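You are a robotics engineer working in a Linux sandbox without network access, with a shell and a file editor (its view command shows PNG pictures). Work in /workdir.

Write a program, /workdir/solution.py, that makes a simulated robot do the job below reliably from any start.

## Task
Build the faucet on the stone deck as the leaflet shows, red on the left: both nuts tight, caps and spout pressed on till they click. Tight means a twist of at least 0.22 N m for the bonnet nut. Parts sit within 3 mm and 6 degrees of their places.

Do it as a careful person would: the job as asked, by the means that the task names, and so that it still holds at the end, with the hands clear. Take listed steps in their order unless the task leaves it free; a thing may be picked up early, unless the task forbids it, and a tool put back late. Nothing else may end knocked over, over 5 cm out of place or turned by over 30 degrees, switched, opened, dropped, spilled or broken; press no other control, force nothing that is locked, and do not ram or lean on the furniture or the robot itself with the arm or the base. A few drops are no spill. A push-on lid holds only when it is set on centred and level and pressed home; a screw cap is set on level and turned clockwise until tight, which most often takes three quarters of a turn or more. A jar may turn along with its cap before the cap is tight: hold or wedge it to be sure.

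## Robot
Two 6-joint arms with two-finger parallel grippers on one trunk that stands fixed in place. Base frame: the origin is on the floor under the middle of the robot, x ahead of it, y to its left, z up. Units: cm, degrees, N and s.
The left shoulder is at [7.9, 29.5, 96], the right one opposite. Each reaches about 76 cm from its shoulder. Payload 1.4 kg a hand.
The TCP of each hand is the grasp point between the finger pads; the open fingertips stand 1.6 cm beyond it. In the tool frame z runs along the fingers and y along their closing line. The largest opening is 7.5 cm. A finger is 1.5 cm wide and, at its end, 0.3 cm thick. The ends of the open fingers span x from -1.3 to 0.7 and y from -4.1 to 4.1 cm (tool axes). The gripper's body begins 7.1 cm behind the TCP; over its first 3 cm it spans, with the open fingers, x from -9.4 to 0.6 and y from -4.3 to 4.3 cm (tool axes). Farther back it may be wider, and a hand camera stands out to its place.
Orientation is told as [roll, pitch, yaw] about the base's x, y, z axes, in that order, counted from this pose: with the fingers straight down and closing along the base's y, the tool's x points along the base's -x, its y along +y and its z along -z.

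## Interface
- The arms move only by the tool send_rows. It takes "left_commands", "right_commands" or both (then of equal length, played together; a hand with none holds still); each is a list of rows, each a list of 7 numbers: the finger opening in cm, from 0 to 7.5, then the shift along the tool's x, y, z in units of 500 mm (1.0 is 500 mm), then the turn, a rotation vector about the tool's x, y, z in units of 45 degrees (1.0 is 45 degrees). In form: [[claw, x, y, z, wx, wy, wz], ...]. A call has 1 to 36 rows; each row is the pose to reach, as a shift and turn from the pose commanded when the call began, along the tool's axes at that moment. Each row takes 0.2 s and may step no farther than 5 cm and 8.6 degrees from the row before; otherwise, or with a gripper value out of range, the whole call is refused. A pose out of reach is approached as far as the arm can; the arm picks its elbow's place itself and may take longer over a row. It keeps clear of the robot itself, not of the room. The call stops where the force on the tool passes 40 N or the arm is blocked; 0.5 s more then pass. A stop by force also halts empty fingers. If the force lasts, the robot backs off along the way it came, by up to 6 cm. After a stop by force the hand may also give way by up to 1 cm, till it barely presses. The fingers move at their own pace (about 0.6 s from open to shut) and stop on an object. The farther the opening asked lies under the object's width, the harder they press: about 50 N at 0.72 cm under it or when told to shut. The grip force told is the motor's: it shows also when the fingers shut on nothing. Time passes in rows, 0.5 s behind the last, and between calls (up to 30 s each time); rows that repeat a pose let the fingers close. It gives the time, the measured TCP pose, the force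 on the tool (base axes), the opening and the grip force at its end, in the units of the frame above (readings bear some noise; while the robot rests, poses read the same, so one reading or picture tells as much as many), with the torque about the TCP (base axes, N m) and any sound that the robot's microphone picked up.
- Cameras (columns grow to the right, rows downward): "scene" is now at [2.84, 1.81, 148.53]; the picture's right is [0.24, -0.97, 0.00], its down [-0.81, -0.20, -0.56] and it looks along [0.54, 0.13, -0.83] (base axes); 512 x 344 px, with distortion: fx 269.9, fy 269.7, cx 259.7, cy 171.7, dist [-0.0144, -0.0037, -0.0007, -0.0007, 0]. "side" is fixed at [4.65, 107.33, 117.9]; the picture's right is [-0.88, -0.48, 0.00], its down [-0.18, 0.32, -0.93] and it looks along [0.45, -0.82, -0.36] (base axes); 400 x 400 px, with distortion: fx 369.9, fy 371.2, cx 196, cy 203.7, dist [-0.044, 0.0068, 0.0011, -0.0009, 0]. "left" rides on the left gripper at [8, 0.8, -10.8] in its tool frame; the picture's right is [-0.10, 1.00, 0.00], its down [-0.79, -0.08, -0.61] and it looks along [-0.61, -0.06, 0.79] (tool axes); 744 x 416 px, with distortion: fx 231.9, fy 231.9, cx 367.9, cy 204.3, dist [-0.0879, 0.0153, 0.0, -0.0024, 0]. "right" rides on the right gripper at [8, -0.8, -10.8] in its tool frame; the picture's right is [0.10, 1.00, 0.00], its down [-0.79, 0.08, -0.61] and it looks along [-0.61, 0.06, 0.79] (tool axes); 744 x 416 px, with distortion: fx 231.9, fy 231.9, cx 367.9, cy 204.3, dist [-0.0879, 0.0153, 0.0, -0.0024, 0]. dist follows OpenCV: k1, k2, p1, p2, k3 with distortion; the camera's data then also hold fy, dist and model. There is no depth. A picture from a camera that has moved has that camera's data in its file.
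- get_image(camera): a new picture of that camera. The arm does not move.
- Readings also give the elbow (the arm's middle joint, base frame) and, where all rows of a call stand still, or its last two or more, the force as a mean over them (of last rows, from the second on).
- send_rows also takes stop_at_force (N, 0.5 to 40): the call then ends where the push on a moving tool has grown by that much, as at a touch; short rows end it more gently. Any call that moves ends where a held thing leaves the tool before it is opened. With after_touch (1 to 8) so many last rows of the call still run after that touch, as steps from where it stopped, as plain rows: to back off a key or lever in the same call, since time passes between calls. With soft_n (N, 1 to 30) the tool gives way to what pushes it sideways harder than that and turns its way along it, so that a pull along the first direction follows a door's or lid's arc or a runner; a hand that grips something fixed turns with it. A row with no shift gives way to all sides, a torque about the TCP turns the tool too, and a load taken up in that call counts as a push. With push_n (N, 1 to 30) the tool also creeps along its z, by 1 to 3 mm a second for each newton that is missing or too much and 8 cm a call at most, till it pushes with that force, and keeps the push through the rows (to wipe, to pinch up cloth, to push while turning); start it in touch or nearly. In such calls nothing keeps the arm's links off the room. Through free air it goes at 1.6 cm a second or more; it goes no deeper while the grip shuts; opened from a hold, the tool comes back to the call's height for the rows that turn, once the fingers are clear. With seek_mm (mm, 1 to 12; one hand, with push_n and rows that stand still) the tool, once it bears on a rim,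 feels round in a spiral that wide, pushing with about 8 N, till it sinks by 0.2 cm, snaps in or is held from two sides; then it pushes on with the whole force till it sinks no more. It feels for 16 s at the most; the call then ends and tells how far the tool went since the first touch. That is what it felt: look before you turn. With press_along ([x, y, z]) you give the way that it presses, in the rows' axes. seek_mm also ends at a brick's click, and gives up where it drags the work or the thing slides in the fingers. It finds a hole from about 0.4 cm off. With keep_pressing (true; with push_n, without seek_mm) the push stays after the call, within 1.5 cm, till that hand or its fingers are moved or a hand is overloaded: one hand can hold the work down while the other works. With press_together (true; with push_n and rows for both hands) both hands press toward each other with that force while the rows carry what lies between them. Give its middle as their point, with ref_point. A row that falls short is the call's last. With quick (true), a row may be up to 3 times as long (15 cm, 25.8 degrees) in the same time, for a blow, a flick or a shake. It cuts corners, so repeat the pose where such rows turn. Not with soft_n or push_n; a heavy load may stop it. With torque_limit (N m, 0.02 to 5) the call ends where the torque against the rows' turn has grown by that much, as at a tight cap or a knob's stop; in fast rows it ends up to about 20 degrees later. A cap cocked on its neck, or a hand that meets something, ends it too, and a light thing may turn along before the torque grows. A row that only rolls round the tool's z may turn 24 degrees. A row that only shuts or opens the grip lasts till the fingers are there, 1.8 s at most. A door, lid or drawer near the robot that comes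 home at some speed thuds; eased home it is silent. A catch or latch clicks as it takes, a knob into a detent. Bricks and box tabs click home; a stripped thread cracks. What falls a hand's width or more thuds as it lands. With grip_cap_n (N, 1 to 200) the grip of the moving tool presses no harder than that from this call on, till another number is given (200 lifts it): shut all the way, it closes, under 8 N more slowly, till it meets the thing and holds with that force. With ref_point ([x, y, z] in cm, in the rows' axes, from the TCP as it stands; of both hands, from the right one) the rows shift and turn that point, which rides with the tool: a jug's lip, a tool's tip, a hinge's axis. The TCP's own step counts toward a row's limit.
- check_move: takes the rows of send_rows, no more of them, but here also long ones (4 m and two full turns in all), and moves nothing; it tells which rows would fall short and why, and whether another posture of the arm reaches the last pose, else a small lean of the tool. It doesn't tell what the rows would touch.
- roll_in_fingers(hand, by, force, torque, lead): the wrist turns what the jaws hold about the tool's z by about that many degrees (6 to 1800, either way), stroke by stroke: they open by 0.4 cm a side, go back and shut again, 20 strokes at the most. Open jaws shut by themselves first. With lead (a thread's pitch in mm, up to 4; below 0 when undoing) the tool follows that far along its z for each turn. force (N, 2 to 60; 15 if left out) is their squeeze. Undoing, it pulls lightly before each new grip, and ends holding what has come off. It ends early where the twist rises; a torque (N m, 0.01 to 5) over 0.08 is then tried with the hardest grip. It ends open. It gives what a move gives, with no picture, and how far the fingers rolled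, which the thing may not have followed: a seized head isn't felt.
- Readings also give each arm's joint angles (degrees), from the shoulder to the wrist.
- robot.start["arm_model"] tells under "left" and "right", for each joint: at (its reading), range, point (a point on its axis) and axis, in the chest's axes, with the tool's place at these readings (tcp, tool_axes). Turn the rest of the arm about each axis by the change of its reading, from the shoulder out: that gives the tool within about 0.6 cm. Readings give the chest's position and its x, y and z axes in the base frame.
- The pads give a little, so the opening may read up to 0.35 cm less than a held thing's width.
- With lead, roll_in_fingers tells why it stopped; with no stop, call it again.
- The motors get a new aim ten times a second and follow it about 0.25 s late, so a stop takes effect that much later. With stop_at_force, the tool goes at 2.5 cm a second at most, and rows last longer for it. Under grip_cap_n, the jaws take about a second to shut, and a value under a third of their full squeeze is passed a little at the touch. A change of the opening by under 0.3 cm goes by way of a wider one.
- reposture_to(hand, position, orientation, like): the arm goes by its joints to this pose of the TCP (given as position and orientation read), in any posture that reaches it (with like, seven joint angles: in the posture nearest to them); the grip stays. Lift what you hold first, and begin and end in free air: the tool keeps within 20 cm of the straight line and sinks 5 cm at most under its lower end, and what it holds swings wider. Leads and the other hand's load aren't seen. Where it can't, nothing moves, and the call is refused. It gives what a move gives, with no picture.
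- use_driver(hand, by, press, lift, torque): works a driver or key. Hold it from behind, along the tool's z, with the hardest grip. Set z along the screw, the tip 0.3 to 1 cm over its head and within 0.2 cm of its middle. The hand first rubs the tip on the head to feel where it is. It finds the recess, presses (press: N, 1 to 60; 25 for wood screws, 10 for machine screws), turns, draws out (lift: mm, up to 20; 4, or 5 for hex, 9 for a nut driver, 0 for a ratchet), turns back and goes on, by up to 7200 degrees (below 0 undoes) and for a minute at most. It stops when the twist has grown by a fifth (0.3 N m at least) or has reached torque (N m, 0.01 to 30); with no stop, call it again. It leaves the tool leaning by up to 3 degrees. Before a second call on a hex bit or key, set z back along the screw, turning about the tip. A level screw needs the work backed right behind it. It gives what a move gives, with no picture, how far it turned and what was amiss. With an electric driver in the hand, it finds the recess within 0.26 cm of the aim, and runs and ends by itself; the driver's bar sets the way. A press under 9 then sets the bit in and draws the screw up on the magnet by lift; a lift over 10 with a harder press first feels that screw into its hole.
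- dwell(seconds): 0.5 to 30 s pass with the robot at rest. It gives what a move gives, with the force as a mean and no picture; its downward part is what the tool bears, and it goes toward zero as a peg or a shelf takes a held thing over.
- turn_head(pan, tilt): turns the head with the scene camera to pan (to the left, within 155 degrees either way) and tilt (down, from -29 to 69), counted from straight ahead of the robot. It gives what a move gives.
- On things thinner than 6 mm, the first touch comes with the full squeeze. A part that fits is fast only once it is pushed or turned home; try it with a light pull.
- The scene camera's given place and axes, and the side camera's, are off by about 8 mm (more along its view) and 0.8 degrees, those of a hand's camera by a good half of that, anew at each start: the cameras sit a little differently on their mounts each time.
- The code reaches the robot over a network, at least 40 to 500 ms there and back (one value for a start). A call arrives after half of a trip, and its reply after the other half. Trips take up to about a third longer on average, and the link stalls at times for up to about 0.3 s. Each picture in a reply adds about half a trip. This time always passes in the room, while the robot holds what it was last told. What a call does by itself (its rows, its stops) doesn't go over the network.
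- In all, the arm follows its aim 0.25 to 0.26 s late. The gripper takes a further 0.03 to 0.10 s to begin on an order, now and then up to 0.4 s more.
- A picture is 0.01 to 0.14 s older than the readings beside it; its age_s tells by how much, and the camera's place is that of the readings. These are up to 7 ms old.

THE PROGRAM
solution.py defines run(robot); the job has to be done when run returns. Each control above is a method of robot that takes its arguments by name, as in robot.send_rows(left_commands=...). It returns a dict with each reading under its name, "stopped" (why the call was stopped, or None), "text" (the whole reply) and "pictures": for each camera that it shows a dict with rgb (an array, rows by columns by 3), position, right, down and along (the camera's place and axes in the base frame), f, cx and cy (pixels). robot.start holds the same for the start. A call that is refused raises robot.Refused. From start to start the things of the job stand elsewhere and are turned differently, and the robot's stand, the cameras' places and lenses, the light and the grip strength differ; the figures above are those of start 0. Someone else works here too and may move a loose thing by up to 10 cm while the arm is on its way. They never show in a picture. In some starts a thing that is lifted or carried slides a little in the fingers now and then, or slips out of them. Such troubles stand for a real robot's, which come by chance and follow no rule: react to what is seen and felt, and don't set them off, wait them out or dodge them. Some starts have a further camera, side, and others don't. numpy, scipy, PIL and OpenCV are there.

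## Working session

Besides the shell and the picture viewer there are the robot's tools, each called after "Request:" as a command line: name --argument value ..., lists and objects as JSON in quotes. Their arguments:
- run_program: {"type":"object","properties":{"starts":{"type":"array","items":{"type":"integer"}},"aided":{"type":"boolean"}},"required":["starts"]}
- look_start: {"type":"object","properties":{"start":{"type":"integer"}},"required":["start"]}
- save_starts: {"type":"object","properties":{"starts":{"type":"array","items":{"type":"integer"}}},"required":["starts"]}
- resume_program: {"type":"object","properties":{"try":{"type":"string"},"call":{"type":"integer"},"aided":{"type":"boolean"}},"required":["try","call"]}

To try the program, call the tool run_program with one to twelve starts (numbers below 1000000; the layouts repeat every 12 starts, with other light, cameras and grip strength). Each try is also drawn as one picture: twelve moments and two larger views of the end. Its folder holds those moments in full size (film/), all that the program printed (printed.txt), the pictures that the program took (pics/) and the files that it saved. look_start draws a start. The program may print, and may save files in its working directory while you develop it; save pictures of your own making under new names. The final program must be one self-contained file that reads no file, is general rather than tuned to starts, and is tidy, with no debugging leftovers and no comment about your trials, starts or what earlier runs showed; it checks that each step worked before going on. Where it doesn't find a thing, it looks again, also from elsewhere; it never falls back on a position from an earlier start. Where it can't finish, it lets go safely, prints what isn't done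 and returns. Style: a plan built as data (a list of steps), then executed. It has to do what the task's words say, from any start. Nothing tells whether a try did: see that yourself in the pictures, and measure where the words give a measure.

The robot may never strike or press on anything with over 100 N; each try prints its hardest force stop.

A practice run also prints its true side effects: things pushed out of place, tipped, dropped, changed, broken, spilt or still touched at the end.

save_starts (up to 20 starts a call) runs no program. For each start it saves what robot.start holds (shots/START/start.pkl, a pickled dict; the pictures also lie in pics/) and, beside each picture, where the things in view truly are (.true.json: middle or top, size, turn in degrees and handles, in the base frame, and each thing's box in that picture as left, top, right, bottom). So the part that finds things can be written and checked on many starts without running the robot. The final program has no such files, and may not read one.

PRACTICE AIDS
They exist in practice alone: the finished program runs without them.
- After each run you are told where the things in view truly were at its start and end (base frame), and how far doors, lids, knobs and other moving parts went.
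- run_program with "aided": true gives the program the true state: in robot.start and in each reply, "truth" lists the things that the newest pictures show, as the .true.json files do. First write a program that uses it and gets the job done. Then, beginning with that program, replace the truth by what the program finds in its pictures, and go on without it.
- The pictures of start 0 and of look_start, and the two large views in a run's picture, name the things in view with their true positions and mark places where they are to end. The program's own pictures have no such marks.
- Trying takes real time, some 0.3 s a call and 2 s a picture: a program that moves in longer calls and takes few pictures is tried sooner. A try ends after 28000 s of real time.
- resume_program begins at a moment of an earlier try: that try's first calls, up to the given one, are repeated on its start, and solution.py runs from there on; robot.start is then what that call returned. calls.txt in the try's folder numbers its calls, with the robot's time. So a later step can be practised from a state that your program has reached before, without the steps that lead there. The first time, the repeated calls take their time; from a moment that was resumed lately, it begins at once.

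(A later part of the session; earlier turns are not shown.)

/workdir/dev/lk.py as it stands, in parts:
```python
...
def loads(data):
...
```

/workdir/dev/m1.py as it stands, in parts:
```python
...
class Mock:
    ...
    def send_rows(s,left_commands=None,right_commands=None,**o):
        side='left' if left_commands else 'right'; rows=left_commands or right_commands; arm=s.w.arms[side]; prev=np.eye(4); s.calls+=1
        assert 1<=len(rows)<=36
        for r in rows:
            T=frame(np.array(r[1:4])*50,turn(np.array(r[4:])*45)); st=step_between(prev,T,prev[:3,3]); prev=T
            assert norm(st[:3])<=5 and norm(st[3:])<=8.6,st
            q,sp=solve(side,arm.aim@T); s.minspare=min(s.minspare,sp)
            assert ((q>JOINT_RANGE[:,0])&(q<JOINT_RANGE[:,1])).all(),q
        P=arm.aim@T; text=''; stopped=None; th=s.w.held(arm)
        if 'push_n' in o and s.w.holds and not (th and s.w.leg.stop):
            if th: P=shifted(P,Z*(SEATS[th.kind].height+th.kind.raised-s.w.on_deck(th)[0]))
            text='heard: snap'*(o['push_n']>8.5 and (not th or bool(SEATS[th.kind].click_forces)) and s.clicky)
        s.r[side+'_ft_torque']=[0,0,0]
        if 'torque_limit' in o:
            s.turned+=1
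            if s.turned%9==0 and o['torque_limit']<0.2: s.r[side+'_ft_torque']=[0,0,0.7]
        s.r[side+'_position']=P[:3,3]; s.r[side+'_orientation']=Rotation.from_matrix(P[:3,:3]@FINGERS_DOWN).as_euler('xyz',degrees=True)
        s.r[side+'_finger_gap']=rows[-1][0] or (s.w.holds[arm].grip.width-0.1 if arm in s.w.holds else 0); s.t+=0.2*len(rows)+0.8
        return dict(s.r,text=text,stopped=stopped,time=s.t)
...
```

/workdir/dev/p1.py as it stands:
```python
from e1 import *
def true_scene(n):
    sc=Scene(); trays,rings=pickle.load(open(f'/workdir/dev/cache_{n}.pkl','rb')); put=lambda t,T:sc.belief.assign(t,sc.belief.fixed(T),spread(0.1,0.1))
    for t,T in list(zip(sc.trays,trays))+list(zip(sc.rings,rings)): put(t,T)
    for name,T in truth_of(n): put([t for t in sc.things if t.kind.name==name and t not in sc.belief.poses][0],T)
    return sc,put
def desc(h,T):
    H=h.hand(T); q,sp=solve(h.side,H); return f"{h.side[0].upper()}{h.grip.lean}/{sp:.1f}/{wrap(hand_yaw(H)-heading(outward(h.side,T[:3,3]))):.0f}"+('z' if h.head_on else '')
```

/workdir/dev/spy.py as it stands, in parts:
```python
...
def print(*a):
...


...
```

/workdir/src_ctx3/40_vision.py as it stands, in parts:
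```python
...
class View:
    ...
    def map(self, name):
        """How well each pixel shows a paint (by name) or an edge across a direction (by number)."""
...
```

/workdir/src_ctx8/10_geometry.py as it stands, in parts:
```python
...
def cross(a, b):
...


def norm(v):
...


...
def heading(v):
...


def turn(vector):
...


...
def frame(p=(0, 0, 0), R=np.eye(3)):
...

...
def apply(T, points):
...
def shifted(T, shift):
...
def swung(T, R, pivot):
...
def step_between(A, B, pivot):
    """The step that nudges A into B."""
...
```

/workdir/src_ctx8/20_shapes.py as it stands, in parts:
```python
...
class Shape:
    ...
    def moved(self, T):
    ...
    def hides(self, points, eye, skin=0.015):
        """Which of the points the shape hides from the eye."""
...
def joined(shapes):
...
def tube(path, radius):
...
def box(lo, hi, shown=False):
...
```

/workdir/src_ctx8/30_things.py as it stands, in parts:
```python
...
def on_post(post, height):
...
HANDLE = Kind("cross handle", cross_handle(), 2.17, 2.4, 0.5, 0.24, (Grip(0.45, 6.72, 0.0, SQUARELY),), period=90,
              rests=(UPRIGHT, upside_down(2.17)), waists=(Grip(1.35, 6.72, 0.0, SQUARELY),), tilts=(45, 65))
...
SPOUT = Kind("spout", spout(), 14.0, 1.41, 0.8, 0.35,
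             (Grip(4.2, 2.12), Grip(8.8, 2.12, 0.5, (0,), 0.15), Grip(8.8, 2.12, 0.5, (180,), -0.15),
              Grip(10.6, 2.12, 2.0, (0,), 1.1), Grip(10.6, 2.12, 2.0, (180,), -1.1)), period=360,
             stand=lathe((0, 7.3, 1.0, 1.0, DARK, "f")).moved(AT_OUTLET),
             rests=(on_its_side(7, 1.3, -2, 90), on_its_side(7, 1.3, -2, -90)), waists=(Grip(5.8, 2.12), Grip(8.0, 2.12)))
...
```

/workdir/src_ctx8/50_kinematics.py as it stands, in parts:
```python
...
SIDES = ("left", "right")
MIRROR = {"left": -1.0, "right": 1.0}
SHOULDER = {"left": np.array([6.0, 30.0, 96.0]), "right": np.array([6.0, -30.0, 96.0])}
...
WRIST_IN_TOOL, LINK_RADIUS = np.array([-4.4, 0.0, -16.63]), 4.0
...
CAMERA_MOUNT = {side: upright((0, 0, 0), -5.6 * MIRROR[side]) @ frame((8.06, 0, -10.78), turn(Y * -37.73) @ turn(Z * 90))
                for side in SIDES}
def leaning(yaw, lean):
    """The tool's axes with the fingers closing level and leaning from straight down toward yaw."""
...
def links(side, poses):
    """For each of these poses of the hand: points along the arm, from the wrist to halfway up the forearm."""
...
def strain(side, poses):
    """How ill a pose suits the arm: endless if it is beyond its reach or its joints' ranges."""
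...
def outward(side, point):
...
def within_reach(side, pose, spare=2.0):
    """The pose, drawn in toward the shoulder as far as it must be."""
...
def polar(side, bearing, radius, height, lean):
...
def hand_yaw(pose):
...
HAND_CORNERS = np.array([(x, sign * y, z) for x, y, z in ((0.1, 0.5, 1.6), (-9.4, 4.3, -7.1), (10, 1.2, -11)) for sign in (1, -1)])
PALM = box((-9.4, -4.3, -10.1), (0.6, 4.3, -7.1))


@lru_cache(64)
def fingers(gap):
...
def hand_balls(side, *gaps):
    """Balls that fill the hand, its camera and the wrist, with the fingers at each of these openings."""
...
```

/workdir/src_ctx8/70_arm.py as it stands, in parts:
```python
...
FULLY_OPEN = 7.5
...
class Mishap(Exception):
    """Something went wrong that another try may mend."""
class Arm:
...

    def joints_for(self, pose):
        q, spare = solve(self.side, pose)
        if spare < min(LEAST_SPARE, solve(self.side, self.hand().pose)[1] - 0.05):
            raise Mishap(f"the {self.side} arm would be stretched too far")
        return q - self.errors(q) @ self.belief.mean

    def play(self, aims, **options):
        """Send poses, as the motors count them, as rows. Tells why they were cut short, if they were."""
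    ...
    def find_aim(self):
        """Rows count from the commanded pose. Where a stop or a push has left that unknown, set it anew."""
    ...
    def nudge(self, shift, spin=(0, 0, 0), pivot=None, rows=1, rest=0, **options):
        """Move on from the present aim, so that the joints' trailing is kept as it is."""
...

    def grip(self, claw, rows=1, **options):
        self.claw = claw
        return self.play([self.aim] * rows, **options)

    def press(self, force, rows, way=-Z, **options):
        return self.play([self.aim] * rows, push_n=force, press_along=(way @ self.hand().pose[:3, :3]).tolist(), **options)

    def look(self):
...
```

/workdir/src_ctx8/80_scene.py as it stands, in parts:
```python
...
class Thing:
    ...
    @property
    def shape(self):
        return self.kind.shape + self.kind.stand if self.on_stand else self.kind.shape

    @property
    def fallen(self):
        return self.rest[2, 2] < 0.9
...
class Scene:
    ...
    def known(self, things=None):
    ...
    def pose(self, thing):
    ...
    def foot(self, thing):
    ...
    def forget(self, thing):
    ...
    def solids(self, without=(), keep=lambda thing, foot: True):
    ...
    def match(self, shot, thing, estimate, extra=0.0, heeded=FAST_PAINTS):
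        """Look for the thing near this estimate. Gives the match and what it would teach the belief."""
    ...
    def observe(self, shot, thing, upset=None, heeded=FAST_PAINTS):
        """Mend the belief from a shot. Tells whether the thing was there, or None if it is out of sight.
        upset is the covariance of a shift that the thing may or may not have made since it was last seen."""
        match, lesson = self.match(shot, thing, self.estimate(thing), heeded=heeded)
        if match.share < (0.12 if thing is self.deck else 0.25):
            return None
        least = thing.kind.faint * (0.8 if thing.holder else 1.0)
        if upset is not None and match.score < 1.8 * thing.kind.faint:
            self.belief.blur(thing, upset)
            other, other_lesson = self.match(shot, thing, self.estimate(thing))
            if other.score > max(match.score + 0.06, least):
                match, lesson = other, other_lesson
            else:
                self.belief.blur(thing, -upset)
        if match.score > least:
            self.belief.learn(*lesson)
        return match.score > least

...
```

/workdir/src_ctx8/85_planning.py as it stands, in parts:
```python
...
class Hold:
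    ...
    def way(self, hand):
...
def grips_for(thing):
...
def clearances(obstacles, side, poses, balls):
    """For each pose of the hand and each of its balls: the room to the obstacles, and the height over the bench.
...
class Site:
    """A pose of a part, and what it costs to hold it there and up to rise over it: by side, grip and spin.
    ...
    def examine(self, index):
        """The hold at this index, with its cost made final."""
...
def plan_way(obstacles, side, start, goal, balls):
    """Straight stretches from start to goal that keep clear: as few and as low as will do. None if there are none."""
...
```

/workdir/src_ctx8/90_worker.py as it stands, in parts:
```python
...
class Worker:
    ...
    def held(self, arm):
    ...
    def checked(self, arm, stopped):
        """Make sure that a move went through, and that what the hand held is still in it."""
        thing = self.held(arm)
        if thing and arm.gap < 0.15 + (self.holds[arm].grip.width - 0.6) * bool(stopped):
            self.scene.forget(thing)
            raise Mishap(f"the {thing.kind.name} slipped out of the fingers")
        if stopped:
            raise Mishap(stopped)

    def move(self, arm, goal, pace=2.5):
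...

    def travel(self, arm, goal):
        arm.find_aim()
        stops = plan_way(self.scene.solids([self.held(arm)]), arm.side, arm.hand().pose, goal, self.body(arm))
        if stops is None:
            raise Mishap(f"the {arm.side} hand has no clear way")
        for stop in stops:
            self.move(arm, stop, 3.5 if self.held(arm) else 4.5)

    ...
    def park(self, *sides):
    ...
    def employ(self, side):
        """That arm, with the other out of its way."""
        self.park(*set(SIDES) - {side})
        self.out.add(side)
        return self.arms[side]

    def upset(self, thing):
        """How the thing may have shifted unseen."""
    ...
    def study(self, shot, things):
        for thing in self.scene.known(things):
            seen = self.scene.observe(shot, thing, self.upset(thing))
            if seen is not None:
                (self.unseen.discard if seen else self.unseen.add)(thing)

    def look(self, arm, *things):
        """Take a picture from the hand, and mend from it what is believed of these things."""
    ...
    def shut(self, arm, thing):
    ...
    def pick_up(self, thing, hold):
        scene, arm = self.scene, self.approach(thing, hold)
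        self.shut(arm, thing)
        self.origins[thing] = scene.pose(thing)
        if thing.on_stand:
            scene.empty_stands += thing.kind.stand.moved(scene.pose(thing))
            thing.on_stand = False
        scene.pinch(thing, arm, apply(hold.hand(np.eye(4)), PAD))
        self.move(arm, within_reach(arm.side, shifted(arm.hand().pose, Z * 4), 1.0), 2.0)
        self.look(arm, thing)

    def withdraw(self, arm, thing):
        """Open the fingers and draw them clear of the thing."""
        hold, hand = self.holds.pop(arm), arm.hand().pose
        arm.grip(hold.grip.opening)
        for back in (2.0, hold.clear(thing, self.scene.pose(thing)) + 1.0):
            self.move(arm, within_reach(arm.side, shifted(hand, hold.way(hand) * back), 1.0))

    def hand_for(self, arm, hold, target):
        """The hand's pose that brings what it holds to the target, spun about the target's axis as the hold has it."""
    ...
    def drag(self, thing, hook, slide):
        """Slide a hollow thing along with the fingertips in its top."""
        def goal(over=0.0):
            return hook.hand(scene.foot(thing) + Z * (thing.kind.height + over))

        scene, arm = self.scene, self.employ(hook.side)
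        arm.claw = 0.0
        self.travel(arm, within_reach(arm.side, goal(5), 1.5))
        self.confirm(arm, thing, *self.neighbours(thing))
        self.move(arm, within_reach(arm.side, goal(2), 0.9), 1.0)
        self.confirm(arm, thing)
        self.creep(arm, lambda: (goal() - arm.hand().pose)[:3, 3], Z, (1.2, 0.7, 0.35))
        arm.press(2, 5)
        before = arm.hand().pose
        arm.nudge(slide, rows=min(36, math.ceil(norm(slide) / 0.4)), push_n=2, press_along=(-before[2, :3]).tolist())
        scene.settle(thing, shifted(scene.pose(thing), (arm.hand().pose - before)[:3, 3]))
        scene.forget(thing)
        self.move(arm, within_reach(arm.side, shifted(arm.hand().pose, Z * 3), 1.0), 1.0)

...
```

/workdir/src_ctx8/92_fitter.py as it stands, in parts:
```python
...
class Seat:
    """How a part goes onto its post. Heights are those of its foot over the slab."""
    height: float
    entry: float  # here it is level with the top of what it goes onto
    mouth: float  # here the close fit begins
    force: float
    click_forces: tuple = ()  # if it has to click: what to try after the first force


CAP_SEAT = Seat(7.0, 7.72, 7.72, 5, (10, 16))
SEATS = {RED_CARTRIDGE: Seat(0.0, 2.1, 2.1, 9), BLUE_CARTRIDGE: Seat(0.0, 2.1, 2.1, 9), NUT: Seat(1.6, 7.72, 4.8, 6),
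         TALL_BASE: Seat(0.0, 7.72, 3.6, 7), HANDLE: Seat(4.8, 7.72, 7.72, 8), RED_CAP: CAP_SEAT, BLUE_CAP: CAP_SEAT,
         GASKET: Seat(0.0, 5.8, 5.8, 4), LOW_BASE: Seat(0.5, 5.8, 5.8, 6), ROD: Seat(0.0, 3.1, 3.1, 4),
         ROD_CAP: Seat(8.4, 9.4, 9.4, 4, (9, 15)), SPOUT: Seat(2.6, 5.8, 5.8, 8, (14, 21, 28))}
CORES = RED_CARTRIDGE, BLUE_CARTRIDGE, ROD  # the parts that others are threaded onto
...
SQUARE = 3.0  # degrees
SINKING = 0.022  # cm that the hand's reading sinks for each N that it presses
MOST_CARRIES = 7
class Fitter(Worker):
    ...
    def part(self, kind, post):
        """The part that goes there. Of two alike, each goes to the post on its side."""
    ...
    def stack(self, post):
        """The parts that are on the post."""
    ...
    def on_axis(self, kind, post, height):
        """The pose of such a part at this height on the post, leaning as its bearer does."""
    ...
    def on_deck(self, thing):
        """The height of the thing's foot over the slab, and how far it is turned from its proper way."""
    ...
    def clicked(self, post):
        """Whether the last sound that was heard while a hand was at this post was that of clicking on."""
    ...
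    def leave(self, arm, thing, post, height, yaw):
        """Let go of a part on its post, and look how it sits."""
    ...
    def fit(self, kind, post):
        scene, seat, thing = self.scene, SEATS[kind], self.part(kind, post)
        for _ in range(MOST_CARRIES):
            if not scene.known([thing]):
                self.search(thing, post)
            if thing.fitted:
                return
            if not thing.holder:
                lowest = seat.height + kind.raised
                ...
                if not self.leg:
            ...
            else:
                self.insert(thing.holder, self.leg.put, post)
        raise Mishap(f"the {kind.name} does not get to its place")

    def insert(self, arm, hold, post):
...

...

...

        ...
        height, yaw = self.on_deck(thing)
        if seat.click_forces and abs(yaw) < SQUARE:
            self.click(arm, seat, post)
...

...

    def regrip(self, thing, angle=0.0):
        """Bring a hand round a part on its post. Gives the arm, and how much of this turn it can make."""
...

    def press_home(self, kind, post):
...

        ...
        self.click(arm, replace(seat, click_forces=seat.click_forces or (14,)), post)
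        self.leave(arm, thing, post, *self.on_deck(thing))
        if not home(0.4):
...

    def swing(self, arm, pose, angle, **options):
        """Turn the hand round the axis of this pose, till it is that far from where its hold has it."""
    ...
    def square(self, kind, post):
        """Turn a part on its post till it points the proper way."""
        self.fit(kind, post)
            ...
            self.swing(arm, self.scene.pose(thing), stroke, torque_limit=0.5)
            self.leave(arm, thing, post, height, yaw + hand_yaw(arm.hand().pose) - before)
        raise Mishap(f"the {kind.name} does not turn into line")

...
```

```bash
cd /workdir/runs && for p in 1:192 1:439 4:618 8:572; do s=${p%:*}; c=${p#*:}; grep -h -B2 -A3 "look\[$c\]" 021_start$s/trace.txt | sed -E 's/ +/ /g' | cut -c1-170; echo; done; sed -n 95,210p ../src/40_vision.py
```

```text
 searched[184] bonnet nut: truth [([61.0, 24.7, 82.7], 0), ([50.7, -14.0, 75.3], 0)] (array([ 50.85, -12.41, 74.37]), '', 'err [-0.02 0.18 0.04] tilt 0/1')
 approach bonnet nut at [ 50.85 -12.41 74.37] left lean 49 tip 0.45 off -8 spare 7.7
 look[192] d:T.36/.51 t:T.93 t:F.12/.26 bic:T.59/.59 lr:T.73 bn:T.96 err [-0.46 0.43 0.16] tilt 0/1
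 look[194] bn:T.79/.79 err [-0.45 0.41 0.15] tilt 0/0
 crept in 4, miss [-0. 0.02 0.01]
 shut gap 3.66 force 52.3

STEP 21 fit red index cap hot call 434 t 960.1 cpu 175
 approach red index cap at [51.54 61.61 74.39] left lean 45 tip 0.35 off 39 spare 8.9
 look[439] d:T.27/.45 t:F.04/.04 t:T.77 g:T.75/.76 lb:T.92 ric:T.83 err [-2.62 -0.21 0.03] tilt 0/1
 look[441] ric:T.77/.77 err [-2.63 -0.21 0.04] tilt 0/1
 crept in 5, miss [-0.03 -0.03 0.1 ]
 shut gap 2.04 force 52.1

 press[613] 15 F [-11.9 2. 18.5] gap 1.6 foot [4.7 0.01 7.82]
 press[614] 1 F [-0.1 0.5 5.8] gap 1.6 foot [4.52 0.08 8.12]
 look[618] d:T.39/.68 lr:T.67 wrc:T.39 err [0.16 0.05 0.02] tilt 0/3 deckpos [ 3.9 -0.1] foot 8.4
STEP 32 press_home white rod cap guide call 618 t 1214.4 cpu 166
 approach white rod cap at [60.09 19.18 88.81] left lean 56 tip 0.75 off 2 spare 13.3
 look[621] tb:T.51 ch:T.37/.37 bic:T.79 lr:T.49 wrc:T.36 err [ 0.13 0.07 -0. ] tilt 0/3 deckpos [ 3.9 -0.1] foot 8.4

STEP 31 fit white rod cap guide call 568 t 1095.3 cpu 134
 approach white rod cap at [ 35.1 -36.91 74.02] right lean 52 tip 0.75 off 58 spare 29.8
 look[572] d:T.53/.65 t:T.84 t:T.88 wrc:T.35/.36 err [-0.56 0.73 0.13] tilt 0/1
 look[574] wrc:T.34/.36 err [-0.58 0.72 0.14] tilt 0/1
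 crept in 4, miss [-0.04 0.05 0.01]
 shut gap 1.63 force 56.1



class Sketch:
    """What a view would show of a shape: edge points and painted points, less those hidden."""

    def __init__(self, view, shape, others=Shape(), gap_px=3.0, heeded=PAINTS):
        points, directions = shape.edges(view.eye, gap_px / view.focal[0])
        patches, paints = shape.patches(view.eye)
        spots, count = np.vstack([points, patches]), len(points)
        own = ~shape.hides(spots, view.eye)
        shown = own & view.shows(spots)
        shown[shown] = ~others.hides(spots[shown], view.eye)
        self.share = shown[:count].sum() / max(own[:count].sum(), 1)
        self.points, self.directions = points[shown[:count]], directions[shown[:count]]
        painted = {paint: patches[shown[count:] & (paints == paint)] for paint in heeded}
        self.painted = {paint: spots for paint, spots in painted.items() if len(spots) >= 3}

    def trace(self, view, move):
        """The edge points after the move: in space, in the picture, and their normals there."""
        points, ahead = apply(move, [self.points, self.points + 0.02 * self.directions])
        uv, onward = view.project(np.array([points, ahead]))
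        return points, uv, unit(onward - uv)[:, ::-1] * (1, -1)

    def scores(self, view, move, reach):
        """How well the sketch matches when it is moved and then slid by up to reach pixels."""
        _, uv, normals = self.trace(view, move)
        groups = [(np.round(np.arctan2(normals[:, 1], normals[:, 0]) / np.pi * view.BINS) % view.BINS, uv, 1.0)]
        for paint, points in self.painted.items():
            weight = -0.5 if paint == STEEL else 0.35 / len(self.painted.keys() - {STEEL})
            groups.append((view.BINS + paint, view.project(apply(move, points)), weight))
            if paint == WHITE:
                groups += [(view.BINS + foreign, groups[-1][1], -0.5) for foreign in (RED, BLUE)]
            if paint not in (DARK, STEEL):
                hull = cv2.convexHull(uv.astype(np.float32))[:, 0]
                groups.append((view.BINS + paint, hull + 2.5 * unit(hull - hull.mean(0)), -weight))
        layers = np.concatenate([np.zeros(len(spots)) + layer for layer, spots, _ in groups]).astype(int)
        weights = np.concatenate([np.full(len(spots), weight / len(spots) / 255, np.float32) for _, spots, weight in groups])
        u, v = (np.vstack([spots for _, spots, _ in groups]).round().clip(0, view.size - 1) + view.MARGIN - reach).astype(int).T
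        side = 2 * reach[1] + 1, 2 * reach[0] + 1
        windows = np.lib.stride_tricks.sliding_window_view(view.maps, side, axis=(1, 2))
        return (weights @ windows[layers, v, u].reshape(len(u), -1).astype(np.float32)).reshape(side)


@dataclass
class Match:
    pose: np.ndarray
    score: float = 0.0
    spread: np.ndarray = None
    share: float = 0.0


def edge_offsets(view, uv, normals, reach):
    """For each point: how far along its normal the nearest clear edge lies, and how clear it is."""
    steps = np.arange(-reach - 1, reach + 1.01, 0.5)
    line = uv[:, None] + steps[:, None] * normals[:, None]
    along = normals[:, None, ::-1] * (1, -1)
    lines = np.vstack([line - along, line, line + along])
    colours = sample(view.signal, lines, cv2.INTER_CUBIC).reshape(3, *line.shape[:2], 3).sum(0) / 3
    slope, steps = norm(colours[:, 2:] - colours[:, :-2]), steps[1:-1]
    left, here, right = slope[:, :-2], slope[:, 1:-1], slope[:, 2:]
    merit = (here >= left) * (here > right) * np.sqrt(here) * np.exp(-(steps[1:-1] / reach) ** 2)
    at = np.arange(len(uv)), merit.argmax(1)
    fine = 0.25 * (left[at] - right[at]) / np.minimum(left[at] - 2 * here[at] + right[at], -1e-6)
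    return steps[1:-1][at[1]] + fine.clip(-0.3, 0.3), (merit[at] > 0) * ramp(here[at], 2.0, 14.0)


def refine(view, sketch, start, guess, doubt, pivot, reaches):
    """Pull the sketch (drawn at the pose start) onto the picture's edges, held back by the guess."""
    pose, sure = start, np.linalg.inv(doubt)
    for reach in reaches:
        points, uv, normals = sketch.trace(view, pose @ inverse(start))
        offsets, clear = edge_offsets(view, uv, normals, reach)
        J = (normals[:, None] @ view.jacobian(points) @ step_jacobian(points - pivot))[:, 0]
        strayed, step = step_between(guess, pose, pivot), np.zeros(6)
        for _ in range(3):
            weight = clear / (1 + ((offsets - J @ step) / (0.3 * reach)) ** 2) * min(1.0, 60 / len(uv)) / 0.5 ** 2
            H = J.T @ (J * weight[:, None]) + sure
            step = np.linalg.solve(H, J.T @ (weight * offsets) - sure @ strayed)
        pose = nudged(pose, step, pivot)
    return pose, np.linalg.inv(H)


def locate(view, shape, guess, doubt, pivot, others=Shape(), heeded=FAST_PAINTS):
    """Find a shape near its guessed pose. doubt is the covariance of the guess about the pivot."""
    sketch = Sketch(view, shape.moved(guess), others, 4.0, heeded)
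    if len(sketch.points) < 10:
        return Match(guess, 0.0, doubt)
    each = view.jacobian(sketch.points) @ step_jacobian(sketch.points - pivot)
    J = each.mean(0)
    seen = J @ doubt @ J.T + np.eye(2)
    gain, sure = doubt @ J.T @ np.linalg.inv(seen), np.linalg.inv(doubt)
    reach = np.clip(3 * np.sqrt(np.diag(seen)), 3, 70).astype(int)
    slides = np.stack(np.meshgrid(*(np.arange(-r, r + 1) for r in reach)), axis=-1)
    cost = 0.008 * dot(slides @ np.linalg.inv(seen), slides)
    draws = np.random.default_rng(0).standard_normal((48, 6)) @ np.linalg.cholesky(doubt).T
    draws[0] = 0
    draws -= draws @ (gain @ J).T
    normals = sketch.trace(view, np.eye(4))[2]
    warp = np.std((normals[:, None] @ each)[:, 0] @ draws.T)
    found = []
    for step in draws[:math.ceil(8 * warp ** 2)]:
        scores = cv2.GaussianBlur(sketch.scores(view, nudged(np.eye(4), step, pivot), reach), (0, 0), 0.8) - cost
        found.append((scores.max(), step + gain @ slides.reshape(-1, 2)[scores.argmax()]))
    matches = []
    for _, step in sorted(found, key=lambda item: -item[0])[:3]:
        start = nudged(guess, step, pivot)
        for reaches, gap in (((5, 3.5, 2.5), 4.0), ((2, 1.5, 1.5), 2.5)):
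            sketch = Sketch(view, shape.moved(start), others, gap, heeded)
            if len(sketch.points) < 10:
                break
            drawn, (start, cov) = start, refine(view, sketch, start, guess, doubt, pivot, reaches)
        else:
            strayed = step_between(guess, start, pivot)
            score = sketch.scores(view, start @ inverse(drawn), np.zeros(2, int)).item()
            matches.append(Match(start, score - 0.002 * strayed @ sure @ strayed, cov, sketch.share))
    return max(matches, key=lambda match: match.score, default=Match(guess, 0.0, doubt))
```

```bash
cd /workdir && python3 - <<'E'
import re
def sub(path, old, new, count=1):
    s = open(path).read(); assert old in s, (path, old); open(path, 'w').write(s.replace(old, new, count))

# the other arm as an obstacle
sub('src/50_kinematics.py', '''PALM = box((-9.4, -4.3, -10.1), (0.6, 4.3, -7.1))
''', '''PALM = box((-9.4, -4.3, -10.1), (0.6, 4.3, -7.1))
BEHIND_PALM = tube([(-4.4, 0, -10), (-4.4, 0, -20)], LINK_RADIUS) + tube([(0, 0, -11.6), (10.5, 0, -11.6)], 2.0)
''')
sub('src/70_arm.py', '''    def joints_for(self, pose):''', '''    def shape(self):
        hand = self.hand().pose
        return (fingers(round(self.gap, 1)) + PALM + BEHIND_PALM).moved(hand) + tube(links(self.side, hand[None])[0], LINK_RADIUS)

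    def joints_for(self, pose):''')
sub('src/70_arm.py', '''    def grip(self, claw''', '''    def align(self, goal, pivot, rise, rows=3, **options):
        """Nudge the hand by what it lacks of the goal at the pivot. In height, though, it goes just by this rise."""
        step = step_between(self.hand().pose, goal, pivot)
        return self.nudge((*step[:2], rise), step[3:], pivot, rows, **options)

    def grip(self, claw''')
sub('src/70_arm.py', '''    def press(self, force, rows, way=-Z, **options):
        return self.play([self.aim] * rows, push_n=force, press_along=(way @ self.hand().pose[:3, :3]).tolist(), **options)
''', '''    def downward(self, force):
        """The options that make a move press down."""
        return {"push_n": force, "press_along": (-self.hand().pose[2, :3]).tolist()}

    def press(self, force, rows, **options):
        return self.play([self.aim] * rows, **self.downward(force), **options)
''')
sub('src/90_worker.py', '''    def travel(self, arm, goal):
        arm.find_aim()
        stops = plan_way(self.scene.solids([self.held(arm)]), arm.side,''', '''    def obstacles(self, arm):
        return joined([self.scene.solids([self.held(arm)])] + [self.arms[side].shape() for side in self.out - {arm.side}])

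    def travel(self, arm, goal):
        arm.find_aim()
        stops = plan_way(self.obstacles(arm), arm.side,''')
sub('src/90_worker.py', '''rows=min(36, math.ceil(norm(slide) / 0.4)), push_n=2, press_along=(-before[2, :3]).tolist())
''', '''rows=min(36, math.ceil(norm(slide) / 0.4)), **arm.downward(2))
''')
sub('src/90_worker.py', '''        scene.forget(thing)
        self.move(arm, within_reach(arm.side, shifted(arm.hand().pose, Z * 3), 1.0), 1.0)''', '''        scene.forget(thing)
        arm.find_aim()
        self.move(arm, within_reach(arm.side, shifted(arm.hand().pose, Z * 3), 1.0), 1.0)''')
sub('src/90_worker.py', '''        """Open the fingers and draw them clear of the thing."""
        hold, hand''', '''        """Ease off, as fingers that open under a load spring; then open them and draw them clear of the thing."""
        arm.find_aim()
        hold, hand''')
# a shift of a large thing needs a near, clear view
sub('src/80_scene.py', '''            if other.score > max(match.score + 0.06, least):''', '''            if other.score > max(match.score + 0.06, least, 0.8 * thing.kind.plain * thing.kind.large):''')
sub('src/90_worker.py', '''            seen = self.scene.observe(shot, thing, self.upset(thing))
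''', '''            near = norm(self.scene.foot(thing) - shot.view.eye) < 35
            seen = self.scene.observe(shot, thing, self.upset(thing) if near else None)
''')

open('src/85_planning.py', 'a').write('''

def plan_watch(obstacles, side, points):
    """Two poses in which the hand's camera sees these points well, from different sides. The nearer one comes last."""
    def lookouts():
        for i in np.argsort(ranges):
            if shown[i] and not (obstacles + (fingers(FULLY_OPEN) + PALM).moved(poses[i])).hides(points, cameras[i, :3, 3]).any():
                if np.min(clearances(obstacles, side, poses[i:i + 1], hand_balls(side, FULLY_OPEN))) > 4:
                    yield i

    bearing = heading(outward(side, points[0]))
    choices = itertools.product(range(-40, 41, 8), range(28, 70, 4), (91, 95, 99), (10, 25, 40, 55), (-30, 0, 30))
    poses = np.array([frame(polar(side, bearing + aside, radius, height, 0)[:3, 3], leaning(bearing + aside + twist, lean))
                      for aside, radius, height, lean, twist in choices])
    poses = poses[strain(side, poses) < 3]
    cameras = poses @ CAMERA_MOUNT[side]
    rays = points - cameras[:, None, :3, 3]
    seen, ranges = rays @ cameras[:, :3, :3], norm(rays[:, 0])
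    shown = (abs(seen[..., :2]) < seen[..., 2:] * (1.1, 0.7)).all((1, 2))
    found = list(itertools.islice(lookouts(), 60))
    pairs = list(itertools.combinations(found, 2))
    if not pairs:
        raise Mishap(f"the {side} hand finds no place to watch from")
    near, far = max(pairs, key=lambda pair: abs(cross(*rays[pair, 0])[2]) / ranges[list(pair)].prod() ** 2)
    return poses[far], poses[near]
''')
E
sed -n 28,66p src/40_vision.py; grep -n "def step_between" -A6 src/10_geometry.py; grep -n "def nudged" -A4 src/10_geometry.py; grep -n "def swung" -A4 src/10_geometry.py
```

```text
class View:
    """A picture with its camera."""
    BINS, MARGIN = 8, 72

    def __init__(self, picture):
        u, _, vt = np.linalg.svd(np.array([picture["right"], picture["down"], picture["along"]], float).T)
        self.pose = frame(picture["position"], u @ vt)
        self.focal = np.array([picture["f"], picture.get("fy", picture["f"])], float)
        self.centre = np.array([picture["cx"], picture["cy"]], float)
        self.lens = [float(k) for k in picture.get("dist", np.zeros(5))]
        self.rgb = np.asarray(picture["rgb"], np.uint8)
        self.size = np.array(self.rgb.shape[1::-1])

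    def halved(self):
        small = object.__new__(View)
        small.pose, small.lens, small.rgb = self.pose, self.lens, cv2.pyrDown(self.rgb)
        small.focal, small.centre, small.size = self.focal / 2, self.centre / 2, np.array(small.rgb.shape[1::-1])
        return small

    @property
    def eye(self):
        return self.pose[:3, 3]

    def project(self, points):
        local = (points - self.eye) @ self.pose[:3, :3]
        flat = (local[..., 0] + 1j * local[..., 1]) / np.maximum(local[..., 2], 0.35 * norm(local) + 1e-9)
        k1, k2, p1, p2, k3 = self.lens
        r2, skew = abs(flat) ** 2, complex(p2, p1)
        bent = flat * (1 + r2 * (k1 + r2 * (k2 + r2 * k3)) + skew.conjugate() * flat) + 2 * skew * r2
        return np.asarray(bent)[..., None].view(float) * self.focal + self.centre

    def jacobian(self, points):
        """Pixels per cm of each point's shift: n x 2 x 3."""
        uv = self.project(points[:, None] + 0.01 * np.eye(4, 3))
        return (uv[:, :3] - uv[:, 3:]).transpose(0, 2, 1) * 100

    def shows(self, points, margin=3):
        uv = self.project(points)
95:def step_between(A, B, pivot):
96-    """The step that nudges A into B."""
97-    D = B @ inverse(A)
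98-    return np.r_[apply(D, pivot) - pivot, turn_of(D[:3, :3])]
99-
100-
101-def line(A, B, gap=2.5):
90:def nudged(T, step, pivot):
91-    """T turned by step[3:] about the pivot and shifted by step[:3]."""
92-    return shifted(swung(T, turn(step[3:]), pivot), step[:3])
93-
94-
86:def swung(T, R, pivot):
87-    return frame(pivot + R @ (T[:3, 3] - pivot), R @ T[:3, :3])
88-
89-
90-def nudged(T, step, pivot):
```

```bash
cd /workdir && python3 - <<'E'
def sub(path, old, new, count=1):
    s = open(path).read(); assert old in s, (path, old); open(path, 'w').write(s.replace(old, new, count))
def cut(path, a, b, new):
    s = open(path).read(); i = s.index(a); j = s.index(b, i) if b else len(s); open(path, 'w').write(s[:i] + new + s[j:])

cut('src/85_planning.py', 'def plan_watch', None, '''def plan_watch(obstacles, side, points):
    """Two poses in which the hand's camera sees these points well, from different sides. The nearer one comes last."""
    def is_good(i):
        hidden = (obstacles + (fingers(FULLY_OPEN) + PALM).moved(poses[i])).hides(points, cameras[i, :3, 3])
        return not hidden.any() and np.min(clearances(obstacles, side, poses[i:i + 1], hand_balls(side, FULLY_OPEN))) > 4

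    bearing = heading(outward(side, points[0]))
    choices = itertools.product(range(-40, 41, 8), range(28, 70, 4), (91, 95, 99), (10, 25, 40, 55), (-30, 0, 30))
    poses = np.array([frame(polar(side, bearing + aside, radius, height, 0)[:3, 3], leaning(bearing + aside + twist, lean))
                      for aside, radius, height, lean, twist in choices])
    poses = poses[strain(side, poses) < 3]
    cameras = poses @ CAMERA_MOUNT[side]
    rays = points - cameras[:, None, :3, 3]
    seen, ranges, nearest = rays @ cameras[:, :3, :3], norm(rays[:, 0]), {}
    shown = (abs(seen[..., :2]) < seen[..., 2:] * (1.1, 0.7)).all((1, 2))
    for i in sorted(np.flatnonzero(shown), key=ranges.item):
        sector = heading(rays[i, 0]) // 10
        if sector not in nearest and is_good(i):
            nearest[sector] = i
    if len(nearest) < 2:
        raise Mishap(f"the {side} hand finds no place to watch from")
    near, far = max(map(list, itertools.combinations(nearest.values(), 2)),
                    key=lambda pair: abs(cross(*rays[pair, 0])[2]) / ranges[pair].prod() ** 2)
    return poses[far], poses[near]
''')

sub('src/92_fitter.py', '''            else:
                self.insert(thing.holder, self.leg.put, post)
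''', '''            else:
                (self.slip_on if kind is SPOUT else self.insert)(thing.holder, self.leg.put, post)
''')
cut('src/92_fitter.py', '''        if seat.click_forces and abs(yaw) < SQUARE:''', '''    def regrip''', '''        self.click(arm, seat, post, hand(seat.height))
        self.leave(arm, thing, post, height + SINKING * seat.force, yaw)

    def slip_on(self, arm, hold, post):
        """For a part that is held so high that the hand sees neither its foot nor the post: the other hand watches.
        Pressing would tilt it in the fingers, so once it is well on the post it is left to slide down."""
        def hand(height):
            return self.hand_for(arm, hold, self.on_axis(thing.kind, post, height))

        def lower(by):
            self.checked(arm, arm.align(within_reach(arm.side, hand(self.on_deck(thing)[0]), 0.7), scene.foot(thing), -by))

        scene, thing, watcher = self.scene, self.held(arm), self.arms[OTHER[arm.side]]
        entry, watched = SEATS[thing.kind].entry, (scene.deck, *self.stack(post), thing)
        self.travel(arm, within_reach(arm.side, hand(entry + 4), 1.5))
        self.look(arm, *watched)
        for over in (2.6, 2.0):
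            lower(max(self.on_deck(thing)[0] - entry - over, 0))
        self.out.add(watcher.side)
        watcher.claw, sights = FULLY_OPEN, apply(self.on_axis(thing.kind, post, entry), np.outer((0.7, 0.2, 9), Z))
        for lookout in plan_watch(joined([scene.solids([thing]), arm.shape()]), watcher.side, sights):
            self.travel(watcher, lookout)
            self.look(watcher, *watched)
        to_go = self.on_deck(thing)[0] - entry + 2.6
        for _ in range(18):
            height, yaw = self.on_deck(thing)
            if height < entry - 1.3:
                return self.leave(arm, thing, post, height, yaw)
            if to_go < 0:
                break
            astray = norm(scene.foot(thing) - self.on_axis(thing.kind, post, height)[:3, 3]) > 0.15
            step = 0.05 if astray and entry + 0.1 < height < entry + 0.8 else 0.4
            lower(step)
            to_go -= step
            self.look(watcher, *watched)
        raise Mishap(f"the {thing.kind.name} does not go on")

    def click(self, arm, seat, post, proper):
        """Press till it clicks. That takes the part in line with its post, but the joints give way under the load:
        so the hand is brought back to its proper pose, and rocked about it."""
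        pivot = self.scene.pose(self.scene.deck) @ on_post(post, seat.height)
        for force, (ahead, aside) in itertools.product(seat.click_forces, ROCKING):
            if not self.clicked(post):
                rocked = swung(proper, turn(turn(Z * hand_yaw(proper)) @ (aside, ahead, 0)), pivot[:3, 3])
                arm.align(rocked, pivot[:3, 3], 0.0, 5, **arm.downward(force))

''')
cut('src/92_fitter.py', '''        self.shut(arm, thing)
        arm.press(seat.force, 8)''', '''        self.leave(arm, thing, post, *self.on_deck(thing))''', '''        self.shut(arm, thing)
        proper = arm.hand().pose
        arm.press(seat.force if seat.click_forces else 14, 8)
        self.click(arm, seat, post, proper)
''')
cut('src/92_fitter.py', '''        """Turn a part on its post till it points''', '''            self.leave(arm, thing, post, height, yaw + hand_yaw''', '''        """Turn a part on its post till it points the proper way. One that clicks is lifted, lest it lock on the way."""
        self.fit(kind, post)
        thing, lift = self.part(kind, post), Z * 1.3 * bool(SEATS[kind].click_forces)
        for _ in range(5):
            if abs(self.on_deck(thing)[1]) < SQUARE + 1.5 * (kind is SPOUT and self.clicked(post)):
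                return
            arm, stroke = self.regrip(thing, -self.on_deck(thing)[1])
            self.shut(arm, thing)
            (height, yaw), before = self.on_deck(thing), hand_yaw(arm.hand().pose)
            arm.nudge(lift, rows=3)
            self.swing(arm, shifted(self.scene.pose(thing), lift), stroke, torque_limit=0.5)
''')
sub('src/92_fitter.py', '''click_forces: tuple = ()  # if it has to click: what to try after the first force''', '''click_forces: tuple = ()  # if it has to click: what to go on with after the first force''')
sub('src/92_fitter.py', 'Seat(7.0, 7.72, 7.72, 5, (10, 16))', 'Seat(7.0, 7.72, 7.72, 5, (6, 12))')
sub('src/92_fitter.py', 'Seat(8.4, 9.4, 9.4, 4, (9, 15)), SPOUT: Seat(2.6, 5.8, 5.8, 8, (14, 21, 28))', 'Seat(8.4, 9.4, 9.4, 3, (3, 8)), SPOUT: Seat(2.7, 5.8, 5.8, 8, (8, 14))')
sub('src/92_fitter.py', 'SINKING = ', 'ROCKING = (0, 0), (3, 0), (1, 2.5), (1, -2.5), (-2, 0)  # degrees ahead and aside\nSINKING = ')
sub('src/50_kinematics.py', 'MIRROR = ', 'OTHER = {"left": "right", "right": "left"}\nMIRROR = ')
sub('src/90_worker.py', 'self.park(*set(SIDES) - {side})', 'self.park(OTHER[side])')
sub('src/90_worker.py', '''        return joined([self.scene.solids([self.held(arm)])] + [self.arms[side].shape() for side in self.out - {arm.side}])
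''', '''        return self.scene.solids([self.held(arm)]) + self.arms[OTHER[arm.side]].shape()
''')
E
cat dev/lib.py | head -20; cat dev/lk.py; sed -n 1,40p dev/h5.py
```

```text
import glob, pickle, json, time, sys, os
os.environ['OPENBLAS_NUM_THREADS']='1'
def _load(upto):
    for f in sorted(glob.glob('/workdir/src/*.py')):
        if int(os.path.basename(f)[:2])<=upto: exec(compile(open(f).read(),f,'exec'),globals())
_load(99)
np.set_printoptions(precision=2,suppress=True,linewidth=200)
def overlay(view,ptsets,zoom=4,pad=10,box=None,flip=True,label=None):
    allp=np.vstack(ptsets) if len(ptsets) else None
    if box is None: box=np.r_[allp.min(0)-pad,allp.max(0)+pad]
    x0,y0,x1,y1=[int(v) for v in box]; w,h=view.size
    x0,y0,x1,y1=max(x0,0),max(y0,0),min(x1,w),min(y1,h)
    im=cv2.resize(np.clip(view.exposed()[y0:y1,x0:x1,::-1],0,255).astype(np.uint8),None,fx=zoom,fy=zoom,interpolation=cv2.INTER_CUBIC)
    for P,col in zip(ptsets,[(0,255,0),(255,0,255),(255,255,0),(0,0,255)]*9):
        for u,v in P: cv2.circle(im,(int(round((u-x0+.5)*zoom-.5)),int(round((v-y0+.5)*zoom-.5))),1 if zoom>=3 else 0,col,-1)
    if flip: im=im[::-1,::-1].copy()
    if label: cv2.putText(im,label,(3,14),0,0.45,(0,0,0),3); cv2.putText(im,label,(3,14),0,0.45,(0,255,255),1)
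    return im
def pts(view,shape,T,others=None,gap=3.0): return view.project(Sketch(view,shape.moved(T),others or Shape(),gap).points)
def tile(ims,W=1400):
from lib import *
import io
def loads(data):
    class U(pickle.Unpickler):
        def persistent_load(s,k): return None if k=='robot' else globals_[k]
        def find_class(s,m,n):
            return globals_[n] if n in globals_ and m.split('.')[0] not in('numpy','builtins','scipy','functools') else super().find_class(m,n)
    return U(io.BytesIO(data)).load()
import lib; globals_=vars(lib)
def look(run,call):
    d=loads(open(f'/workdir/runs/{run}/looks/{call:04d}.pkl','rb').read())
    d['pic']['rgb']=cv2.imdecode(d['pic']['rgb'],1)[...,::-1]
    w=d['worker']; arm=w.arms[d['side']]; d['shot']=Shot(View(d['pic']),arm,arm.q,arm.gap); d['arm']=arm
    return d
from p1 import *
def dbg(n,kind,post):
    sc,put=true_scene(n); th=max([t for t in sc.parts if t.kind is kind],key=lambda t:sc.foot(t)[0]); t0=time.process_time()
    seat=sc.pose(sc.deck)@on_post(post,SEATS[kind].height); hook,slide=plan_drag(sc,th,seat,SEATS[kind].entry+1); print(n,hook,slide,time.process_time()-t0)
    if hook:
        leg=plan_leg(sc,th,shifted(sc.pose(th),slide-0.5*unit(slide)),seat,SEATS[kind].entry+1); print(leg.cost,desc(leg.take,shifted(sc.pose(th),slide-0.5*unit(slide))),leg.stop and leg.stop.put.pose[:3,3])
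dbg(11,LOW_BASE,'shank'); dbg(1,TALL_BASE,'cold');dbg(11,TALL_BASE,'cold')
```

```bash
cd /workdir/dev && sed -i "s/o\['push_n'\]>8.5/o['push_n']>7.5/" m1.py && grep -n "FAILED" ../runs/021_start{1,8}/trace.txt && grep -A12 "STEP 1[58] " ../runs/021_start8/trace.txt | cut -c1-160 | head -40 && cat > k2.py <<'E'
from lk import *
from p1 import desc
def state(run,i): return loads(open(f'/workdir/runs/{run}/state_{i}.pkl','rb').read())[0]
if __name__=='__main__':
    w=state('021_start8',15); sc=w.scene
    for t in sc.known(): print(t.kind.name, sc.foot(t), round(heading(sc.pose(t)[:3,0])))
    th=w.part(HANDLE,'hot'); print(sc.foot(th))
    s=Site(sc,th,grips_for(th),sc.pose(th),True)
    for i in np.argwhere(np.isfinite(s.costs)):
        i=tuple(i); c=s.costs[i]; h=s.examine(i); 
        balls=hand_balls(h.side,h.grip.width,h.grip.opening); poses=np.array([h.hand(s.pose,b) for b in (0,1,2.2,3.6,5.2,7)])
        room,height=clearances(s.others,h.side,poses,balls); k=np.unravel_index(room.argmin(),room.shape)
        print(desc(h,s.pose),f'{c:.1f} {s.costs[i]:.1f} room {room.min():.2f} ball {balls[k[1]]} h {height.min():.2f}')
E
python3 k2.py
```

```text
../runs/021_start1/trace.txt:174:FAILED 13
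../runs/021_start1/trace.txt:272:FAILED 22
../runs/021_start8/trace.txt:168:FAILED 15
STEP 15 fit cross handle hot call 325 t 679.9 cpu 85
fit cross handle hot: the cross handle is out of reach
  searched[325] cross handle: truth [([64.5, 39.1, 75.5], 3), ([34.7, 2.8, 75.1], 0)] (array([63.62, 39.06, 74.25]), '', 'err [ 0.29  0.02 -0.03] tilt 3/1 yawer
fit cross handle hot: the cross handle is out of reach
  searched[332] cross handle: truth [([64.5, 39.1, 75.5], 3), ([34.7, 2.8, 75.1], 0)] (array([63.64, 39.06, 74.25]), '', 'err [ 0.29  0.02 -0.04] tilt 3/2 yawer
fit cross handle hot: the cross handle is out of reach
  searched[336] cross handle: truth [([64.5, 39.1, 75.5], 3), ([34.7, 2.8, 75.1], 0)] (array([63.61, 39.04, 74.27]), '', 'err [ 0.26  0.   -0.02] tilt 3/2 yawer
fit cross handle hot: the cross handle is out of reach
  searched[340] cross handle: truth [([64.5, 39.1, 75.5], 3), ([34.7, 2.8, 75.1], 0)] (array([63.64, 39.06, 74.28]), '', 'err [ 0.29  0.01 -0.02] tilt 3/2 yawer
fit cross handle hot: the cross handle is out of reach
  searched[344] cross handle: truth [([64.5, 39.1, 75.5], 3), ([34.7, 2.8, 75.1], 0)] (array([63.57, 39.08, 74.23]), '', 'err [ 0.24  0.04 -0.08] tilt 3/1 yawer
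fit cross handle hot: the cross handle is out of reach
  searched[348] cross handle: truth [([64.5, 39.1, 75.5], 3), ([34.7, 2.8, 75.1], 0)] (array([63.54, 39.03, 74.29]), '', 'err [ 0.2  -0.   -0.03] tilt 3/1 yawer
--
STEP 18 fit cross handle cold call 353 t 763.3 cpu 117
  approach cross handle at [33.77  2.66 74.16] left lean 41 tip 0.45 off -27 spare 25.8
    look[355] d:T.80 t:T.90 ch:T.74 err [0.07 0.19 0.07] tilt 0/2 yawerr 0
    look[357] ch:T.75 err [0.09 0.19 0.05] tilt 0/1 yawerr 0
    crept in 5, miss [ 0.02 -0.    0.06]
    shut gap 6.72 force 55.8
    look[365] ch:T.39/.39 err [0.11 0.07 0.14] tilt 0/2 yawerr 0 deckpos [-18.53  -8.81] foot -3.0 yaw 22
  insert left lean 41 tip 0.45 off 30 spare 8.5
    look[368] d:T.79 bc:T.88 tb:T.44 ch:T.37/.38 err [-0.11  0.08 -0.01] tilt 1/1 yawerr -0 deckpos [ -1.07 -10.5 ] foot 11.1 yaw -1
    look[370] d:T.84 bc:T.85 tb:T.42 ch:T.35/.37 err [-0.08  0.02 -0.02] tilt 2/2 yawerr 0 deckpos [ -1.39 -10.22] foot 8.8 yaw -1
    crept in 4, miss [0.02 0.03 0.19]
    look[375] d:T.81 bc:T.94 tb:T.41 ch:T.34/.33 err [-0.09  0.05 -0.  ] tilt 3/2 yawerr 0 deckpos [ -0.97 -10.49] foot 7.7 yaw -1
    crept in 4, miss [ 0.1  -0.08  0.04]
deck [52.63 10.24 73.91] -4
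tray [49.04 42.71 74.08] 0
tray [ 47.31 -20.58  74.05] -2
empty holder [ 57.45 -14.87  74.33] -1
empty holder [59.04 36.81 74.41] -9
red cartridge [52.35 20.44 80.53] -4
blue cartridge [51.05  0.12 80.54] -6
bonnet nut [51.05  0.14 81.73] -5
bonnet nut [52.34 20.42 81.68] -2
tall base [52.36 20.45 80.55] -4
tall base [51.07  0.12 80.6 ] -7
cross handle [33.78  2.65 74.16] 19
cross handle [63.42 38.92 74.36] 72
red index cap [34.95 47.98 74.52] -12
blue index cap [ 43.81 -23.15  74.37] -4
gasket [58.91 48.21 75.21] 3
low base [39.12 58.49 74.08] -13
lift rod [ 42.6  -26.93  74.73] 14
white rod cap [ 35.07 -36.88  74.04] 3
spout [ 58.53 -26.86  74.28] -2
[63.42 38.92 74.36]
L30/3.3/-27 2.3 inf room 0.03 ball [0.3  3.46 1.5  0.1 ] h 0.91
L36/5.5/-27 1.7 inf room 0.03 ball [0.54 3.87 1.35 0.12] h 0.91
L41/7.3/-27 1.5 inf room 0.02 ball [0.54 3.87 1.35 0.12] h 0.91
L45/1.3/63 6.5 inf room -1.59 ball [ 10.21   1.   -11.99   0.45] h 0.98
L45/8.6/-27 1.5 inf room 0.02 ball [0.54 3.87 1.35 0.12] h 0.90
L49/1.8/63 5.3 inf room -2.22 ball [ 10.21   1.   -11.99   0.45] h 0.97
L49/9.9/-27 1.5 inf room 0.01 ball [0.54 3.48 1.35 0.12] h 0.90
L52/2.2/63 4.9 inf room -2.21 ball [ 10.21   1.   -11.99   0.45] h 0.81
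L52/10.7/-27 1.6 inf room 0.00 ball [0.54 3.48 1.35 0.12] h 0.89
```

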